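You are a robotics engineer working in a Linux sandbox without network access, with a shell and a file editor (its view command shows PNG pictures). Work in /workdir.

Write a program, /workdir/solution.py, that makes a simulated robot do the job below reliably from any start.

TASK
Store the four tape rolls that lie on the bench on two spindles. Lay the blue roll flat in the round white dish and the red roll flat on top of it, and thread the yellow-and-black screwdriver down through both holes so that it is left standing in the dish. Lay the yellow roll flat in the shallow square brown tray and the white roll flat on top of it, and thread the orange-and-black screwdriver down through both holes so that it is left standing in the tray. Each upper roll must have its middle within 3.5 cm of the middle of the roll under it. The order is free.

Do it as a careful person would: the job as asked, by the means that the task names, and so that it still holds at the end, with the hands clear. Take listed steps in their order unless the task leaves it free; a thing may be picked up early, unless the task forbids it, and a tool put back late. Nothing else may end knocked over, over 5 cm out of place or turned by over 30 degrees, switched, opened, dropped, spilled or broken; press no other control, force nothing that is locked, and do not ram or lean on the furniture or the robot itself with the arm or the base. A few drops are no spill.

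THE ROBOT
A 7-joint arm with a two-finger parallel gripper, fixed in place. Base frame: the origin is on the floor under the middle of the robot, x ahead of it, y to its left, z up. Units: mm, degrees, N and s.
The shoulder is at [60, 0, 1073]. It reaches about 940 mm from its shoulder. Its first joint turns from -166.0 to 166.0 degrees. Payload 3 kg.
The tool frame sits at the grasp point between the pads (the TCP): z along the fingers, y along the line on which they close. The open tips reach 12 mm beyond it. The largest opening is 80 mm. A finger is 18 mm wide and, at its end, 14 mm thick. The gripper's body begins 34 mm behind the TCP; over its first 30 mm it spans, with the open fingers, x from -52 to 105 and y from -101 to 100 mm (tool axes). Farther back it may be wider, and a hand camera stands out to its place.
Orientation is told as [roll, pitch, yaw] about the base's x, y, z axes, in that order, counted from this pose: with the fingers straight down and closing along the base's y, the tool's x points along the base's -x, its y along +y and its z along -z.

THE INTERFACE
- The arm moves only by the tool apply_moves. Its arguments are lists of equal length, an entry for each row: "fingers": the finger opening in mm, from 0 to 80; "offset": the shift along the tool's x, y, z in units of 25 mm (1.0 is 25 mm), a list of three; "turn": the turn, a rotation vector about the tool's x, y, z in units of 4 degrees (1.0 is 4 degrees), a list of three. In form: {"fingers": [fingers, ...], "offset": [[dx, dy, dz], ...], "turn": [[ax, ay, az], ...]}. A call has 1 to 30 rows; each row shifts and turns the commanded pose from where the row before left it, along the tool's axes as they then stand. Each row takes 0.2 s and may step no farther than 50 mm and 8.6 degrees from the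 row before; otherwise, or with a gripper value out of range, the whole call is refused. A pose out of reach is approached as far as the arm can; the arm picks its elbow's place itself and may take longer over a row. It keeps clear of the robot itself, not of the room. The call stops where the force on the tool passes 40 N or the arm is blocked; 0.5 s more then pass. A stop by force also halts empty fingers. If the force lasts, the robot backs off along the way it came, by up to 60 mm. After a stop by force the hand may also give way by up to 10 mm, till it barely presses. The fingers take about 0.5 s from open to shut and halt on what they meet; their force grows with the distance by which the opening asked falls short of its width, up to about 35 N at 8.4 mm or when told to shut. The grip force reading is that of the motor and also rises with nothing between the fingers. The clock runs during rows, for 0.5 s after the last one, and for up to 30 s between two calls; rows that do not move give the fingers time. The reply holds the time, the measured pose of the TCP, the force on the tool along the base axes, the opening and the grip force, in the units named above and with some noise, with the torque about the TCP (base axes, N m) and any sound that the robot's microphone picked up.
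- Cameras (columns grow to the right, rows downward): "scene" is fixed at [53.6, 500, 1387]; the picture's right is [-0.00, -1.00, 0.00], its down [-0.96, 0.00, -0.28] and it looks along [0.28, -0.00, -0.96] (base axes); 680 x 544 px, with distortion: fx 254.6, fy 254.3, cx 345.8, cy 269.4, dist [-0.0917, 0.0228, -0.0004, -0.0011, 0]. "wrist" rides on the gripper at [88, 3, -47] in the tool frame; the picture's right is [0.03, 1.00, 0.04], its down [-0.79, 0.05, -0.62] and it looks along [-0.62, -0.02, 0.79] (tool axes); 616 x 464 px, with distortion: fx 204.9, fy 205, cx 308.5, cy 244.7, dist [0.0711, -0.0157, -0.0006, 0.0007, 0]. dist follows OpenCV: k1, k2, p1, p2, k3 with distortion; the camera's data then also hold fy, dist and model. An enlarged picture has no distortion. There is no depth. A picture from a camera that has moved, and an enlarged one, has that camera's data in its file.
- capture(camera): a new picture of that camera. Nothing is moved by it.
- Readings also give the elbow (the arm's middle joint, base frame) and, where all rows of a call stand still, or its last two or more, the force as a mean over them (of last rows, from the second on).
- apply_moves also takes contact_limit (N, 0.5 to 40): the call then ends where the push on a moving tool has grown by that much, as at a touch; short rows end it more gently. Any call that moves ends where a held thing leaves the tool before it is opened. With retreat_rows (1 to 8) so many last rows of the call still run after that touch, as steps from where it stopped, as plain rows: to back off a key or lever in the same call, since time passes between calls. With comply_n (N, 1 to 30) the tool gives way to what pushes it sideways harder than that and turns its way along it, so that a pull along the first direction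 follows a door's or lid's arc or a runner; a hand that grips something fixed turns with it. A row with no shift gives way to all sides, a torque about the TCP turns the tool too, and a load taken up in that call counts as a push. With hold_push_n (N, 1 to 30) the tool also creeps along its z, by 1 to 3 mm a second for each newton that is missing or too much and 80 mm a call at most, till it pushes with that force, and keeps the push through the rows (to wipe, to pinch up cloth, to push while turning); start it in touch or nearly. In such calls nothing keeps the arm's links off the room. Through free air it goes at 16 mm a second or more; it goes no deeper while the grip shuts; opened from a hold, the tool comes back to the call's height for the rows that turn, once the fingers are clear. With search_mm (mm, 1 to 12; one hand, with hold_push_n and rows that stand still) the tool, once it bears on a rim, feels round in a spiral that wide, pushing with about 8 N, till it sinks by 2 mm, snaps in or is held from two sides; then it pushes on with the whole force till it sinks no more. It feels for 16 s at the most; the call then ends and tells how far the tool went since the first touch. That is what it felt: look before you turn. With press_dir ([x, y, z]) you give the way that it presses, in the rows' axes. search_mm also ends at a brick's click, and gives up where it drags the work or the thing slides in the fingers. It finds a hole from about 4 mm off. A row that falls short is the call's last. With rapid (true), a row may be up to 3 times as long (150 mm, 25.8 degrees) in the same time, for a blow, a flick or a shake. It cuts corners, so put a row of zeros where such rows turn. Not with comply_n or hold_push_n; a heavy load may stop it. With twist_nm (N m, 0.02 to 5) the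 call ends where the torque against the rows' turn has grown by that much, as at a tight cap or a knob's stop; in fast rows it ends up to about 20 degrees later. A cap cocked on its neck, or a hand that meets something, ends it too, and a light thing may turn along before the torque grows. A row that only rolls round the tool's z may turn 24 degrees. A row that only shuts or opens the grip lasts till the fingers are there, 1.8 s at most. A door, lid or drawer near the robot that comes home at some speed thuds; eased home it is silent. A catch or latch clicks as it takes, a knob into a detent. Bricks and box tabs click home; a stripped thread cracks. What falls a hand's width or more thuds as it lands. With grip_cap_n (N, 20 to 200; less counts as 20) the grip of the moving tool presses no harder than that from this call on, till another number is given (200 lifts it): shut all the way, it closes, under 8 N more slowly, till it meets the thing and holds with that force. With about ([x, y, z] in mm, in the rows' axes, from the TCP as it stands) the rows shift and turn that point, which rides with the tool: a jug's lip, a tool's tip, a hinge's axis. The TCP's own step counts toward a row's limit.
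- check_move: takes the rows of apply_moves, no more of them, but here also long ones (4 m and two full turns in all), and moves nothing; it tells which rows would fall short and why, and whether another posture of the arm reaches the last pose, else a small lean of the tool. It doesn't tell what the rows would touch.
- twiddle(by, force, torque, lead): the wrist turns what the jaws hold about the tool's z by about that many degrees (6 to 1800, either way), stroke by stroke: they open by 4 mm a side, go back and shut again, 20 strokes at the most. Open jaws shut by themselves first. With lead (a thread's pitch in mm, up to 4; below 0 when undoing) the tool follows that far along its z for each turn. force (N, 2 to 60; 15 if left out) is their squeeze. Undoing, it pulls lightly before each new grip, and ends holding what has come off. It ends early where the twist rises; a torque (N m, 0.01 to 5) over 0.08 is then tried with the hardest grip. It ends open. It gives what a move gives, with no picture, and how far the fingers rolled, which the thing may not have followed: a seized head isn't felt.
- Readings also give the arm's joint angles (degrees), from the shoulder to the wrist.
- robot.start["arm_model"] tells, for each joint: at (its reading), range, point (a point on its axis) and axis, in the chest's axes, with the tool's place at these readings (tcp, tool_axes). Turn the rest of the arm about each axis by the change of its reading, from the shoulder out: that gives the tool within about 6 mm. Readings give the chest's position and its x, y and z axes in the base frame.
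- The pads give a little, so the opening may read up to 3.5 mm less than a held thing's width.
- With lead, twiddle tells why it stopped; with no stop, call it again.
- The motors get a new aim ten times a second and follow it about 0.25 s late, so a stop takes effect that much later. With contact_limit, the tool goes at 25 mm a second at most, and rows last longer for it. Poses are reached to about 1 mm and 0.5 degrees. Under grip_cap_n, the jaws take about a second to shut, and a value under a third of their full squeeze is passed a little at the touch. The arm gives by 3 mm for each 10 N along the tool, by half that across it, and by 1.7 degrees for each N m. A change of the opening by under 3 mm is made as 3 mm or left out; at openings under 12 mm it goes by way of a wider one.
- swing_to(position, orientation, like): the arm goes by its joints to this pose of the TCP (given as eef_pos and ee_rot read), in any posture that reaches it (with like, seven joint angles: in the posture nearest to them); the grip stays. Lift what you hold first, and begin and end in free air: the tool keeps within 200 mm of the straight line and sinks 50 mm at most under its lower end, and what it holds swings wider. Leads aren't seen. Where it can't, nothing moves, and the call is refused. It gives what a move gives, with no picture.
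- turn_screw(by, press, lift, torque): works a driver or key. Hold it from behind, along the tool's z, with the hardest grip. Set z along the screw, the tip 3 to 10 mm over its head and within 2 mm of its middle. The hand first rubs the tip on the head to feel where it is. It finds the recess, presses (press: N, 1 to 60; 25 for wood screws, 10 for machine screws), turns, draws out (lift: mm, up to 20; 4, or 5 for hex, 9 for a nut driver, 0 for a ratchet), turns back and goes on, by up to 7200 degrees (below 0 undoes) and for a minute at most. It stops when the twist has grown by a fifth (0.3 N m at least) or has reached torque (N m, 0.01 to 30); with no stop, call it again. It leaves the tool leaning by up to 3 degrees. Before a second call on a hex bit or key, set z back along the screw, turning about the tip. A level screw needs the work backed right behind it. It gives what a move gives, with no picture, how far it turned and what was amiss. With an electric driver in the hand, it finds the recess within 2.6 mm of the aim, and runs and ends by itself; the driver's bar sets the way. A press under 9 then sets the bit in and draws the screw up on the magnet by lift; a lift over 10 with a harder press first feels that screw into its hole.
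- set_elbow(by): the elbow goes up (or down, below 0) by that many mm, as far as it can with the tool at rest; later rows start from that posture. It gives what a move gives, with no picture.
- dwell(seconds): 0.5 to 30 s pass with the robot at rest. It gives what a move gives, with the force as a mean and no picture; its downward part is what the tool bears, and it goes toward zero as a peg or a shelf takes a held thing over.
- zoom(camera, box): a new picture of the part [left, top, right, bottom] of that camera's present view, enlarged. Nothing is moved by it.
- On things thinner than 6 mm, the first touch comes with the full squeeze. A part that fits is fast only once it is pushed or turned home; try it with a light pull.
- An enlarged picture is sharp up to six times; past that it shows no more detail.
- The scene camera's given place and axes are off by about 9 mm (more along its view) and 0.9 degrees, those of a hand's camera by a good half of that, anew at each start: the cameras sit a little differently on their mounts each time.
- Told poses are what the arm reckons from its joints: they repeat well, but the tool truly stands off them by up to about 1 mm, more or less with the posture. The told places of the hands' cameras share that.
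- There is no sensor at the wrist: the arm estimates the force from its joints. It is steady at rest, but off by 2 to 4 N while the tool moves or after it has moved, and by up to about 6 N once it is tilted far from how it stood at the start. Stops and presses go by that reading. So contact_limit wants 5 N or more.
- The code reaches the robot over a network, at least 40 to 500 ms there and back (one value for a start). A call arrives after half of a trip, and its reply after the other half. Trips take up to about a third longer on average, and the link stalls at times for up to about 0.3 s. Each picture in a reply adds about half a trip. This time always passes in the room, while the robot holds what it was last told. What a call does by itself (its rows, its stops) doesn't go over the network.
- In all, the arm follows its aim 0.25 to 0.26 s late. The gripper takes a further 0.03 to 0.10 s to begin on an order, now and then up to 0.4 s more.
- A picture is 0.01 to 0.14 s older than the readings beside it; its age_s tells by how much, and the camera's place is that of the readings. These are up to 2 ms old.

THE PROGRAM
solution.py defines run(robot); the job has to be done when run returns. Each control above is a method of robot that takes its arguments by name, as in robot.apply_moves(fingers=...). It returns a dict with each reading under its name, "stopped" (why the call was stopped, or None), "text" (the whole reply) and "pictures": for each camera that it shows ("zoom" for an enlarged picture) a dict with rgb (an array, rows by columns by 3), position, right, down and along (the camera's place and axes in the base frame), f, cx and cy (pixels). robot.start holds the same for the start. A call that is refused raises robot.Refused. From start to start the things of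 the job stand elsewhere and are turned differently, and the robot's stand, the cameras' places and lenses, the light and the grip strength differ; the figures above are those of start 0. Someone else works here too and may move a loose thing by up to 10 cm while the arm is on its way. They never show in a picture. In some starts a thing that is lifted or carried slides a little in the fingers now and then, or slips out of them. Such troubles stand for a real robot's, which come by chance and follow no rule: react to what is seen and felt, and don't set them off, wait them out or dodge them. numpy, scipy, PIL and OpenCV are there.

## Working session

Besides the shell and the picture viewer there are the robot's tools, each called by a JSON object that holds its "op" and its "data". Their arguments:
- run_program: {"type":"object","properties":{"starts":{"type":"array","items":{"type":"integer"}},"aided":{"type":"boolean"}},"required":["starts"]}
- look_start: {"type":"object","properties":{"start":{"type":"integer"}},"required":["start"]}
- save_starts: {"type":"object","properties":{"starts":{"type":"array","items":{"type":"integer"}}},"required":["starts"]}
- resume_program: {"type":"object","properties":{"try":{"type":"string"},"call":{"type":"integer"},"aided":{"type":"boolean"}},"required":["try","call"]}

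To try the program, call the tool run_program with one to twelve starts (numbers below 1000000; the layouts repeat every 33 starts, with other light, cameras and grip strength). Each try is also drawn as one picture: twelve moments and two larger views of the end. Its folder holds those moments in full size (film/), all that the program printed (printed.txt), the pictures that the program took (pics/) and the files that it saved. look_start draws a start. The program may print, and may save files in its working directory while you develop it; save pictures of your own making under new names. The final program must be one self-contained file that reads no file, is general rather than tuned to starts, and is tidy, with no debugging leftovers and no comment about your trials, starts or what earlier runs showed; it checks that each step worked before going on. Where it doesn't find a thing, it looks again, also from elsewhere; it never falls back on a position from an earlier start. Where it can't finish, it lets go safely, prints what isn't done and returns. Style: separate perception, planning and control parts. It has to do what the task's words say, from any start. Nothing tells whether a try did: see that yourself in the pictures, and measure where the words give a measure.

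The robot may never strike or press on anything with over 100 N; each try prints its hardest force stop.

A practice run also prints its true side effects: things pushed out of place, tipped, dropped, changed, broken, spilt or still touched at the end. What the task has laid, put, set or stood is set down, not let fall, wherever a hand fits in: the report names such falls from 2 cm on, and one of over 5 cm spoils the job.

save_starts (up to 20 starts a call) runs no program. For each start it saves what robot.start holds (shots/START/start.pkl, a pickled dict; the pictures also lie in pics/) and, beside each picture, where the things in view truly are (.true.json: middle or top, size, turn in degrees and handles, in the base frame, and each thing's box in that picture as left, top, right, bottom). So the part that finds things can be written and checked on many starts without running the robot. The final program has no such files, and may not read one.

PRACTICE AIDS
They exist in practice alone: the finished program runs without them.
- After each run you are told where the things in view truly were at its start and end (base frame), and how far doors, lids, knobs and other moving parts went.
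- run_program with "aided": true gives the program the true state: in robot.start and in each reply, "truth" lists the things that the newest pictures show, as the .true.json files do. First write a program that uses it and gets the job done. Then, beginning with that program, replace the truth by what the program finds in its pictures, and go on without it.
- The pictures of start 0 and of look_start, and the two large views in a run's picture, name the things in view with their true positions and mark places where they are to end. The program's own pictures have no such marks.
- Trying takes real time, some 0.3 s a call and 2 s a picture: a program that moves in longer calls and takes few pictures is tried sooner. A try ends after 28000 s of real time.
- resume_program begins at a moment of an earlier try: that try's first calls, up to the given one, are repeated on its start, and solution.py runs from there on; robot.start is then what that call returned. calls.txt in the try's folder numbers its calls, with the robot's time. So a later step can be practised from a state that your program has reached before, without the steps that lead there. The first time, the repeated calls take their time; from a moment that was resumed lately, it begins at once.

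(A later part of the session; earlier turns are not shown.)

{"op": "run_program", "data": {"starts": [116,118,119,120,121,122,123,124], "aided": true}}

```text
start 116: the program ran to its end; ended at 500 s after 220 calls; force stops 0; side effects: none; picture: runs/057_start116/film.png
truly, at the start (base frame, mm): parcel tape roll middle [609.0, 315.0, 853.0], turned 37.0 degrees; trinket dish middle [579.0, 501.0, 841.0], turned -124.0 degrees; parcel tape roll middle [781.0, 233.0, 853.0], turned 1.0 degrees; flat screwdriver middle [188.0, 757.0, 845.0], turned -137.0 degrees; trinket dish top [579.0, 501.0, 837.0], turned -124.0 degrees; parcel tape roll middle [206.0, 662.0, 853.0], turned -43.0 degrees; brown tray top [385.0, 556.0, 833.0], turned 50.0 degrees; parcel tape roll middle [738.0, 450.0, 853.0], turned -130.0 degrees; cross screwdriver middle [89.0, 864.0, 845.0], turned -173.0 degrees
truly, at the end (base frame, mm): parcel tape roll middle [578.0, 501.0, 877.0], turned -1.0 degrees; trinket dish middle [579.0, 502.0, 841.0], turned -124.0 degrees; parcel tape roll middle [580.0, 501.0, 925.0], turned 42.0 degrees; flat screwdriver middle [597.0, 493.0, 944.0], turned 160.0 degrees; parcel tape roll middle [387.0, 555.0, 857.0], turned -37.0 degrees; brown tray top [385.0, 556.0, 833.0], turned 50.0 degrees; parcel tape roll middle [391.0, 555.0, 905.0], turned -99.0 degrees; cross screwdriver middle [421.0, 554.0, 936.0], turned -177.0 degrees; tray middle [385.0, 556.0, 844.0], turned 50.0 degrees
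truly, parts that move: order carton left flap turns from 0 (shut) to 170 (open) degrees: 166.4 at the start, 166.4 to 166.4 on the way, 166.4 at the end; order carton front flap turns from 0 (shut) to 170 (open) degrees: 136.9 at the start, 136.9 to 136.9 on the way, 136.9 at the end; order carton back flap turns from 0 (shut) to 170 (open) degrees: 116.2 at the start, 116.2 to 116.2 on the way, 116.2 at the end; postal scale tare button slides from 0 (shut) to 3 (open) mm: -0 at the start, -0 to -0 on the way, -0 at the end; barcode scanner power switch turns from -10 (shut) to 10 (open) degrees: -10 at the start, -10 to -10 on the way, -10 at the end; postal scale power switch turns from -10 (shut) to 10 (open) degrees: -10 at the start, -10 to -10 on the way, -10 at the end
Setback: the yellow screwdriver has slipped out of the fingers.
Setback: the orange screwdriver has slipped out of the fingers.
Both spindles are complete.

start 118: the program ran to its end; ended at 505 s after 242 calls; force stops 0; side effects: parcel tape roll was let fall 5 cm into its place; picture: runs/057_start118/film.png
truly, at the start (base frame, mm): parcel tape roll middle [664.0, 208.0, 845.0], turned 8.0 degrees; trinket dish middle [596.0, 384.0, 833.0], turned 6.0 degrees; parcel tape roll middle [720.0, 52.0, 845.0], turned -23.0 degrees; flat screwdriver middle [299.0, 694.0, 837.0], turned -136.0 degrees; trinket dish top [596.0, 384.0, 829.0], turned 6.0 degrees; parcel tape roll middle [375.0, 601.0, 845.0], turned 121.0 degrees; brown tray top [475.0, 490.0, 825.0], turned -134.0 degrees; parcel tape roll middle [819.0, 313.0, 845.0], turned 149.0 degrees; cross screwdriver middle [235.0, 858.0, 837.0], turned 133.0 degrees; tray middle [475.0, 490.0, 836.0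], turned -134.0 degrees
truly, at the end (base frame, mm): parcel tape roll middle [595.0, 386.0, 869.0], turned 7.0 degrees; trinket dish middle [596.0, 384.0, 833.0], turned 6.0 degrees; parcel tape roll middle [598.0, 383.0, 917.0], turned 4.0 degrees; flat screwdriver middle [609.0, 368.0, 936.0], turned 131.0 degrees; parcel tape roll middle [473.0, 491.0, 849.0], turned 95.0 degrees; parcel tape roll middle [476.0, 489.0, 897.0], turned 155.0 degrees; cross screwdriver middle [505.0, 475.0, 927.0], turned 163.0 degrees; tray middle [476.0, 489.0, 836.0], turned -134.0 degrees
truly, parts that move: order carton right flap turns from 0 (shut) to 170 (open) degrees: 117 at the start, 117 to 117 on the way, 117 at the end; order carton front flap turns from 0 (shut) to 170 (open) degrees: 115.8 at the start, 115.8 to 115.8 on the way, 115.8 at the end; barcode scanner power switch turns from -10 (shut) to 10 (open) degrees: -10 at the start, -10 to -10 on the way, -10 at the end; postal scale power switch turns from -10 (shut) to 10 (open) degrees: -10 at the start, -10 to -10 on the way, -10 at the end; postal scale tare button slides from 0 (shut) to 3 (open) mm: -0 at the start, -0 to -0 on the way, -0 at the end
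Setback: the yellow roll has slipped out of the fingers.
Setback: the red roll has slipped out of the fingers.
Setback: the yellow screwdriver has slipped out of the fingers.
Both spindles are complete.

start 119: the program ran to its end; ended at 419 s after 222 calls; force stops 0; side effects: parcel tape roll was let fall 5 cm into its place; picture: runs/057_start119/film.png
truly, at the start (base frame, mm): parcel tape roll middle [648.0, 168.0, 843.0], turned 32.0 degrees; trinket dish middle [615.0, 374.0, 831.0], turned -79.0 degrees; parcel tape roll middle [793.0, 52.0, 843.0], turned -130.0 degrees; flat screwdriver middle [222.0, 625.0, 835.0], turned -132.0 degrees; trinket dish top [615.0, 374.0, 827.0], turned -79.0 degrees; parcel tape roll middle [299.0, 558.0, 843.0], turned -141.0 degrees; brown tray top [468.0, 478.0, 823.0], turned -142.0 degrees; parcel tape roll middle [757.0, 254.0, 843.0], turned -85.0 degrees; cross screwdriver middle [187.0, 806.0, 835.0], turned 148.0 degrees; tray middle [468.0, 478.0, 834.0], turned -142.0 degrees
truly, at the end (base frame, mm): parcel tape roll middle [615.0, 373.0, 867.0], turned -12.0 degrees; trinket dish middle [615.0, 374.0, 831.0], turned -79.0 degrees; parcel tape roll middle [619.0, 369.0, 915.0], turned 130.0 degrees; flat screwdriver middle [634.0, 359.0, 934.0], turned 153.0 degrees; parcel tape roll middle [464.0, 483.0, 847.0], turned -78.0 degrees; parcel tape roll middle [466.0, 481.0, 895.0], turned -83.0 degrees; cross screwdriver middle [492.0, 461.0, 926.0], turned 143.0 degrees; tray middle [464.0, 482.0, 834.0], turned -142.0 degrees
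truly, parts that move: order carton front flap turns from 0 (shut) to 170 (open) degrees: 165.5 at the start, 165.5 to 165.5 on the way, 165.5 at the end; order carton right flap turns from 0 (shut) to 170 (open) degrees: 158.6 at the start, 158.6 to 158.6 on the way, 158.6 at the end; postal scale tare button slides from 0 (shut) to 3 (open) mm: -0 at the start, -0 to -0 on the way, -0 at the end; postal scale power switch turns from -10 (shut) to 10 (open) degrees: -10 at the start, -10 to -10 on the way, -10 at the end; barcode scanner power switch turns from -10 (shut) to 10 (open) degrees: -10 at the start, -10 to -10 on the way, -10 at the end; order carton left flap turns from 0 (shut) to 170 (open) degrees: 146.4 at the start, 146.4 to 146.4 on the way, 146.4 at the end; label printer print button slides from 0 (shut) to 3 (open) mm: -0 at the start, -0 to -0 on the way, -0 at the end
Setback: the blue roll has slipped out of the fingers.
Setback: the yellow roll has slipped out of the fingers.
Setback: the yellow screwdriver has slipped out of the fingers.
Setback: the orange screwdriver has slipped out of the fingers.
Both spindles are complete.

start 120: the program ran to its end; ended at 358 s after 191 calls; force stops 0; side effects: none; picture: runs/057_start120/film.png
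truly, at the start (base frame, mm): parcel tape roll middle [615.0, 148.0, 845.0], turned 29.0 degrees; trinket dish middle [628.0, 348.0, 833.0], turned 46.0 degrees; parcel tape roll middle [755.0, 32.0, 845.0], turned 43.0 degrees; flat screwdriver middle [289.0, 633.0, 837.0], turned -157.0 degrees; trinket dish top [628.0, 348.0, 829.0], turned 46.0 degrees; parcel tape roll middle [304.0, 536.0, 845.0], turned -49.0 degrees; brown tray top [487.0, 457.0, 825.0], turned -160.0 degrees; parcel tape roll middle [834.0, 286.0, 845.0], turned 59.0 degrees; cross screwdriver middle [181.0, 752.0, 837.0], turned 139.0 degrees
truly, at the end (base frame, mm): parcel tape roll middle [627.0, 348.0, 869.0], turned 93.0 degrees; trinket dish middle [628.0, 348.0, 833.0], turned 46.0 degrees; parcel tape roll middle [629.0, 348.0, 917.0], turned -56.0 degrees; flat screwdriver middle [648.0, 348.0, 936.0], turned -178.0 degrees; parcel tape roll middle [488.0, 457.0, 849.0], turned 26.0 degrees; brown tray top [487.0, 457.0, 825.0], turned -160.0 degrees; parcel tape roll middle [491.0, 454.0, 897.0], turned 64.0 degrees; cross screwdriver middle [509.0, 427.0, 927.0], turned 160.0 degrees; tray middle [487.0, 457.0, 836.0], turned -160.0 degrees
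truly, parts that move: order carton front flap turns from 0 (shut) to 170 (open) degrees: 132.8 at the start, 132.8 to 132.8 on the way, 132.8 at the end; order carton left flap turns from 0 (shut) to 170 (open) degrees: 163.6 at the start, 163.6 to 163.6 on the way, 163.6 at the end; postal scale power switch turns from -10 (shut) to 10 (open) degrees: -10 at the start, -10 to -10 on the way, -10 at the end; postal scale tare button slides from 0 (shut) to 3 (open) mm: -0 at the start, -0 to -0 on the way, -0 at the end; barcode scanner power switch turns from -10 (shut) to 10 (open) degrees: -10 at the start, -10 to -10 on the way, -10 at the end
Setback: the yellow screwdriver has slipped out of the fingers.
Setback: the orange screwdriver has slipped out of the fingers.
Both spindles are complete.

start 121: the program ran to its end; ended at 433 s after 214 calls; force stops 0; side effects: tape x21 was dropped, not set down; parcel tape roll was let fall 7 cm into its place; picture: runs/057_start121/film.png
truly, at the start (base frame, mm): parcel tape roll middle [657.0, 324.0, 842.0], turned 144.0 degrees; trinket dish middle [602.0, 452.0, 830.0], turned -124.0 degrees; parcel tape roll middle [724.0, 186.0, 842.0], turned 8.0 degrees; flat screwdriver middle [233.0, 743.0, 833.0], turned -141.0 degrees; trinket dish top [602.0, 452.0, 826.0], turned -124.0 degrees; parcel tape roll middle [276.0, 598.0, 842.0], turned 79.0 degrees; brown tray top [442.0, 549.0, 821.0], turned 56.0 degrees; parcel tape roll middle [776.0, 407.0, 842.0], turned -117.0 degrees; cross screwdriver middle [89.0, 828.0, 833.0], turned 143.0 degrees
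truly, at the end (base frame, mm): parcel tape roll middle [604.0, 457.0, 866.0], turned -23.0 degrees; trinket dish middle [604.0, 457.0, 830.0], turned -123.0 degrees; parcel tape roll middle [608.0, 453.0, 914.0], turned -101.0 degrees; flat screwdriver middle [626.0, 434.0, 931.0], turned 112.0 degrees; parcel tape roll middle [442.0, 549.0, 846.0], turned 96.0 degrees; parcel tape roll middle [443.0, 550.0, 894.0], turned -137.0 degrees; cross screwdriver middle [476.0, 546.0, 924.0], turned -159.0 degrees; order carton front flap middle [736.0, 502.0, 955.0], turned to 164.6 degrees (shut 0.0, open 170.0); tray middle [442.0, 550.0, 833.0], turned 56.0 degrees
truly, parts that move: order carton front flap turns from 0 (shut) to 170 (open) degrees: 164.6 at the start, 164.6 to 164.6 on the way, 164.6 at the end; order carton right flap turns from 0 (shut) to 170 (open) degrees: 125.8 at the start, 125.8 to 125.8 on the way, 125.8 at the end; order carton left flap turns from 0 (shut) to 170 (open) degrees: 114.9 at the start, 114.9 to 114.9 on the way, 114.9 at the end; postal scale tare button slides from 0 (shut) to 3 (open) mm: -0 at the start, -0 to -0 on the way, -0 at the end; postal scale power switch turns from -10 (shut) to 10 (open) degrees: -10 at the start, -10 to -10 on the way, -10 at the end; barcode scanner power switch turns from -10 (shut) to 10 (open) degrees: -10 at the start, -10 to -10 on the way, -10 at the end; order carton back flap turns from 0 (shut) to 170 (open) degrees: 149.1 at the start, 149.1 to 149.1 on the way, 149.1 at the end
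Setback: the blue roll has slipped out of the fingers.
Setback: the yellow screwdriver has slipped out of the fingers.
Setback: the orange screwdriver has slipped out of the fingers.
Both spindles are complete.

start 122: the program ran to its end; ended at 376 s after 186 calls; force stops 0; side effects: none; picture: runs/057_start122/film.png
truly, at the start (base frame, mm): parcel tape roll middle [657.0, 178.0, 846.0], turned 14.0 degrees; trinket dish middle [619.0, 380.0, 834.0], turned -87.0 degrees; parcel tape roll middle [833.0, 57.0, 846.0], turned -145.0 degrees; flat screwdriver middle [291.0, 675.0, 837.0], turned -121.0 degrees; trinket dish top [619.0, 380.0, 830.0], turned -87.0 degrees; parcel tape roll middle [333.0, 568.0, 846.0], turned 106.0 degrees; brown tray top [493.0, 496.0, 825.0], turned -126.0 degrees; parcel tape roll middle [788.0, 259.0, 846.0], turned -43.0 degrees; cross screwdriver middle [168.0, 791.0, 837.0], turned 123.0 degrees; tray middle [493.0, 496.0, 837.0], turned -126.0 degrees
truly, at the end (base frame, mm): parcel tape roll middle [617.0, 380.0, 870.0], turned -136.0 degrees; trinket dish middle [618.0, 381.0, 834.0], turned -87.0 degrees; parcel tape roll middle [617.0, 379.0, 918.0], turned -117.0 degrees; flat screwdriver middle [634.0, 368.0, 937.0], turned 168.0 degrees; trinket dish top [618.0, 381.0, 830.0], turned -87.0 degrees; parcel tape roll middle [492.0, 496.0, 850.0], turned 47.0 degrees; brown tray top [493.0, 496.0, 825.0], turned -126.0 degrees; parcel tape roll middle [494.0, 495.0, 898.0], turned -42.0 degrees; cross screwdriver middle [518.0, 475.0, 928.0], turned 143.0 degrees; tray middle [493.0, 496.0, 837.0], turned -126.0 degrees
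truly, parts that move: order carton right flap turns from 0 (shut) to 170 (open) degrees: 120.2 at the start, 120.2 to 120.2 on the way, 120.2 at the end; order carton front flap turns from 0 (shut) to 170 (open) degrees: 155.5 at the start, 155.5 to 155.5 on the way, 155.5 at the end; barcode scanner power switch turns from -10 (shut) to 10 (open) degrees: -10 at the start, -10 to -10 on the way, -10 at the end; postal scale tare button slides from 0 (shut) to 3 (open) mm: -0 at the start, -0 to -0 on the way, -0 at the end; postal scale power switch turns from -10 (shut) to 10 (open) degrees: -10 at the start, -10 to -10 on the way, -10 at the end
Setback: the yellow screwdriver has slipped out of the fingers.
Setback: the orange screwdriver has slipped out of the fingers.
Both spindles are complete.

start 123: the program ran to its end; ended at 384 s after 198 calls; force stops 0; side effects: none; picture: runs/057_start123/film.png
truly, at the start (base frame, mm): parcel tape roll middle [510.0, 333.0, 834.0], turned 87.0 degrees; trinket dish middle [546.0, 493.0, 822.0], turned 157.0 degrees; parcel tape roll middle [630.0, 271.0, 834.0], turned -149.0 degrees; flat screwdriver middle [162.0, 700.0, 826.0], turned -124.0 degrees; trinket dish top [546.0, 493.0, 818.0], turned 157.0 degrees; parcel tape roll middle [238.0, 633.0, 834.0], turned -47.0 degrees; brown tray top [375.0, 540.0, 814.0], turned -141.0 degrees; parcel tape roll middle [694.0, 375.0, 834.0], turned -150.0 degrees; cross screwdriver middle [13.0, 844.0, 826.0], turned 139.0 degrees; tray middle [375.0, 540.0, 825.0], turned -141.0 degrees
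truly, at the end (base frame, mm): parcel tape roll middle [545.0, 495.0, 858.0], turned 135.0 degrees; trinket dish middle [547.0, 493.0, 822.0], turned 157.0 degrees; parcel tape roll middle [544.0, 493.0, 906.0], turned -109.0 degrees; flat screwdriver middle [570.0, 502.0, 924.0], turned -151.0 degrees; parcel tape roll middle [375.0, 539.0, 838.0], turned -117.0 degrees; brown tray top [375.0, 540.0, 814.0], turned -141.0 degrees; parcel tape roll middle [375.0, 541.0, 886.0], turned -147.0 degrees; cross screwdriver middle [407.0, 534.0, 917.0], turned 163.0 degrees; tray middle [375.0, 540.0, 825.0], turned -141.0 degrees; order carton front flap middle [727.0, 506.0, 956.0], turned to 151.4 degrees (shut 0.0, open 170.0)
truly, parts that move: order carton front flap turns from 0 (shut) to 170 (open) degrees: 151.4 at the start, 151.4 to 151.4 on the way, 151.4 at the end; barcode scanner power switch turns from -10 (shut) to 10 (open) degrees: -10 at the start, -10 to -10 on the way, -10 at the end; postal scale tare button slides from 0 (shut) to 3 (open) mm: -0 at the start, -0 to -0 on the way, -0 at the end; postal scale power switch turns from -10 (shut) to 10 (open) degrees: -10 at the start, -10 to -10 on the way, -10 at the end; order carton left flap turns from 0 (shut) to 170 (open) degrees: 130.6 at the start, 130.6 to 130.6 on the way, 130.6 at the end; order carton back flap turns from 0 (shut) to 170 (open) degrees: 119 at the start, 119 to 119 on the way, 119 at the end; order carton right flap turns from 0 (shut) to 170 (open) degrees: 164.8 at the start, 164.8 to 164.8 on the way, 164.8 at the end
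Setback: the red roll has slipped out of the fingers.
Setback: the yellow screwdriver has slipped out of the fingers.
Setback: the orange screwdriver has slipped out of the fingers.
Both spindles are complete.

start 124: the program ran to its end; ended at 455 s after 218 calls; force stops 0; side effects: none; picture: runs/057_start124/film.png
truly, at the start (base frame, mm): parcel tape roll middle [551.0, 277.0, 836.0], turned -48.0 degrees; trinket dish middle [549.0, 495.0, 824.0], turned 73.0 degrees; parcel tape roll middle [696.0, 208.0, 836.0], turned 22.0 degrees; flat screwdriver middle [141.0, 695.0, 828.0], turned -145.0 degrees; trinket dish top [549.0, 495.0, 820.0], turned 73.0 degrees; parcel tape roll middle [182.0, 596.0, 836.0], turned -41.0 degrees; brown tray top [336.0, 549.0, 816.0], turned 64.0 degrees; parcel tape roll middle [726.0, 433.0, 836.0], turned -30.0 degrees; cross screwdriver middle [63.0, 804.0, 828.0], turned 99.0 degrees
truly, at the end (base frame, mm): parcel tape roll middle [547.0, 495.0, 860.0], turned 40.0 degrees; trinket dish middle [549.0, 496.0, 824.0], turned 73.0 degrees; parcel tape roll middle [550.0, 492.0, 908.0], turned -14.0 degrees; flat screwdriver middle [561.0, 478.0, 927.0], turned 131.0 degrees; trinket dish top [549.0, 496.0, 820.0], turned 73.0 degrees; parcel tape roll middle [337.0, 550.0, 840.0], turned 41.0 degrees; brown tray top [336.0, 549.0, 816.0], turned 64.0 degrees; parcel tape roll middle [342.0, 549.0, 888.0], turned -33.0 degrees; cross screwdriver middle [372.0, 551.0, 919.0], turned 174.0 degrees; order carton front flap middle [663.0, 566.0, 947.0], turned to 167.2 degrees (shut 0.0, open 170.0); tray middle [336.0, 549.0, 827.0], turned 64.0 degrees
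truly, parts that move: order carton front flap turns from 0 (shut) to 170 (open) degrees: 167.2 at the start, 167.2 to 167.2 on the way, 167.2 at the end; order carton right flap turns from 0 (shut) to 170 (open) degrees: 136.2 at the start, 136.2 to 136.2 on the way, 136.2 at the end; order carton left flap turns from 0 (shut) to 170 (open) degrees: 168.8 at the start, 168.8 to 168.8 on the way, 168.8 at the end; barcode scanner power switch turns from -10 (shut) to 10 (open) degrees: -10 at the start, -10 to -10 on the way, -10 at the end; postal scale tare button slides from 0 (shut) to 3 (open) mm: -0 at the start, -0 to -0 on the way, -0 at the end; postal scale power switch turns from -10 (shut) to 10 (open) degrees: -10 at the start, -10 to -10 on the way, -10 at the end; order carton back flap turns from 0 (shut) to 170 (open) degrees: 156.8 at the start, 156.8 to 156.8 on the way, 156.8 at the end
Setback: the yellow screwdriver has slipped out of the fingers.
Setback: the yellow screwdriver has slid in the fingers.
Setback: the orange screwdriver has slipped out of the fingers.
Both spindles are complete.
```

```bash
cd /workdir && cat dev/final.sh && sh dev/final.sh && wc solution.py
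```

```text
cd /workdir; cat src/a_head.py src/b*_*.py src/c_kin.py src/d_plan.py src/e_ctrl.py src/f_job.py | grep -v '#DEV' > solution.py; python -m py_compile solution.py; wc -l solution.py; grep -n 'note\b\|note_seen\|note_plan\|note_held\|traceback\|rate.last' solution.py; awk 'length>120{print FILENAME": "FNR" "length}' solution.py
1948 solution.py
 1948 11350 99721 solution.py
```

```bash
cd /workdir && for s in 118 119 121; do echo == $s; grep 'DROP\|LANDED\|STEP' runs/057_start$s/dev.txt | cut -c1-200; done
```

```text
== 118
43 STEP blue roll 1
62 STEP yellow roll 1
74 DROP yellow roll [476. 533. 903.  -0.   0.   0.]
76 LANDED {'centre': [483.0, 500.0, 849.0], 'yaw': 90.0, 'tilt': 0}
77 STEP yellow roll 2
95 STEP white roll 1
111 STEP red roll 1
121 DROP red roll [615. 292. 967. -40.  -0.  -1.]
123 LANDED {'centre': [720.0, 52.0, 845.0], 'yaw': -23.0, 'tilt': 0}
124 STEP red roll 2
145 STEP yellow screwdriver 1
156 DROP yellow screwdriver [ 453.  560. 1059.  140.    0.   45.]
158 LANDED {'centre': [444.0, 588.0, 860.0], 'yaw': 156.0, 'tilt': 17}
159 STEP yellow screwdriver 2
201 STEP orange screwdriver 1
209 DROP orange screwdriver [352. 677. 841. -48.  -0.  28.]
211 LANDED {'centre': [296.0, 737.0, 837.0], 'yaw': 133.0, 'tilt': 0}
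== 119
43 STEP blue roll 1
56 DROP blue roll [609. 337. 925.  10.   1.   1.]
58 LANDED {'centre': [648.0, 168.0, 843.0], 'yaw': 32.0, 'tilt': 0}
59 STEP blue roll 2
80 STEP yellow roll 1
90 DROP yellow roll [521. 522. 923. -10.  -0.   1.]
92 LANDED {'centre': [461.0, 499.0, 847.0], 'yaw': -163.0, 'tilt': 0}
93 STEP yellow roll 2
115 STEP white roll 1
131 STEP red roll 1
147 STEP yellow screwdriver 1
156 DROP yellow screwdriver [267. 675. 932. 228.   0.   2.]
158 LANDED {'centre': [222.0, 622.0, 835.0], 'yaw': -135.0, 'tilt': 0}
159 STEP yellow screwdriver 2
182 STEP orange screwdriver 1
190 DROP orange screwdriver [240. 773. 896. 147.  -0.   2.]
192 LANDED {'centre': [186.0, 808.0, 835.0], 'yaw': 147.0, 'tilt': 0}
193 STEP orange screwdriver 2
== 121
43 STEP blue roll 1
53 DROP blue roll [566. 434. 964.  22.  -0.  -8.]
55 LANDED {'centre': [581.0, 378.0, 856.0], 'yaw': 129.0, 'tilt': 17}
56 STEP blue roll 2
74 STEP yellow roll 1
93 STEP white roll 1
119 STEP red roll 1
135 STEP yellow screwdriver 1
146 DROP yellow screwdriver [337. 707. 976. 193.  -0.  22.]
148 LANDED {'centre': [262.0, 680.0, 826.0], 'yaw': -164.0, 'tilt': 157}
149 STEP yellow screwdriver 2
173 STEP orange screwdriver 1
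183 DROP orange screwdriver [ 341.  651. 1108.  135.   -0.   30.]
185 LANDED {'centre': [260.0, 710.0, 834.0], 'yaw': 135.0, 'tilt': 43}
186 STEP orange screwdriver 2
```

```bash
cd /workdir && cp solution.py /tmp/solution_058.py && rm -rf /tmp/src_058 && cp -r src /tmp/src_058 && grep -n 'truth\|open(\|pickle\|SALT\|DEV' solution.py | head
```

```text
(no output)
```

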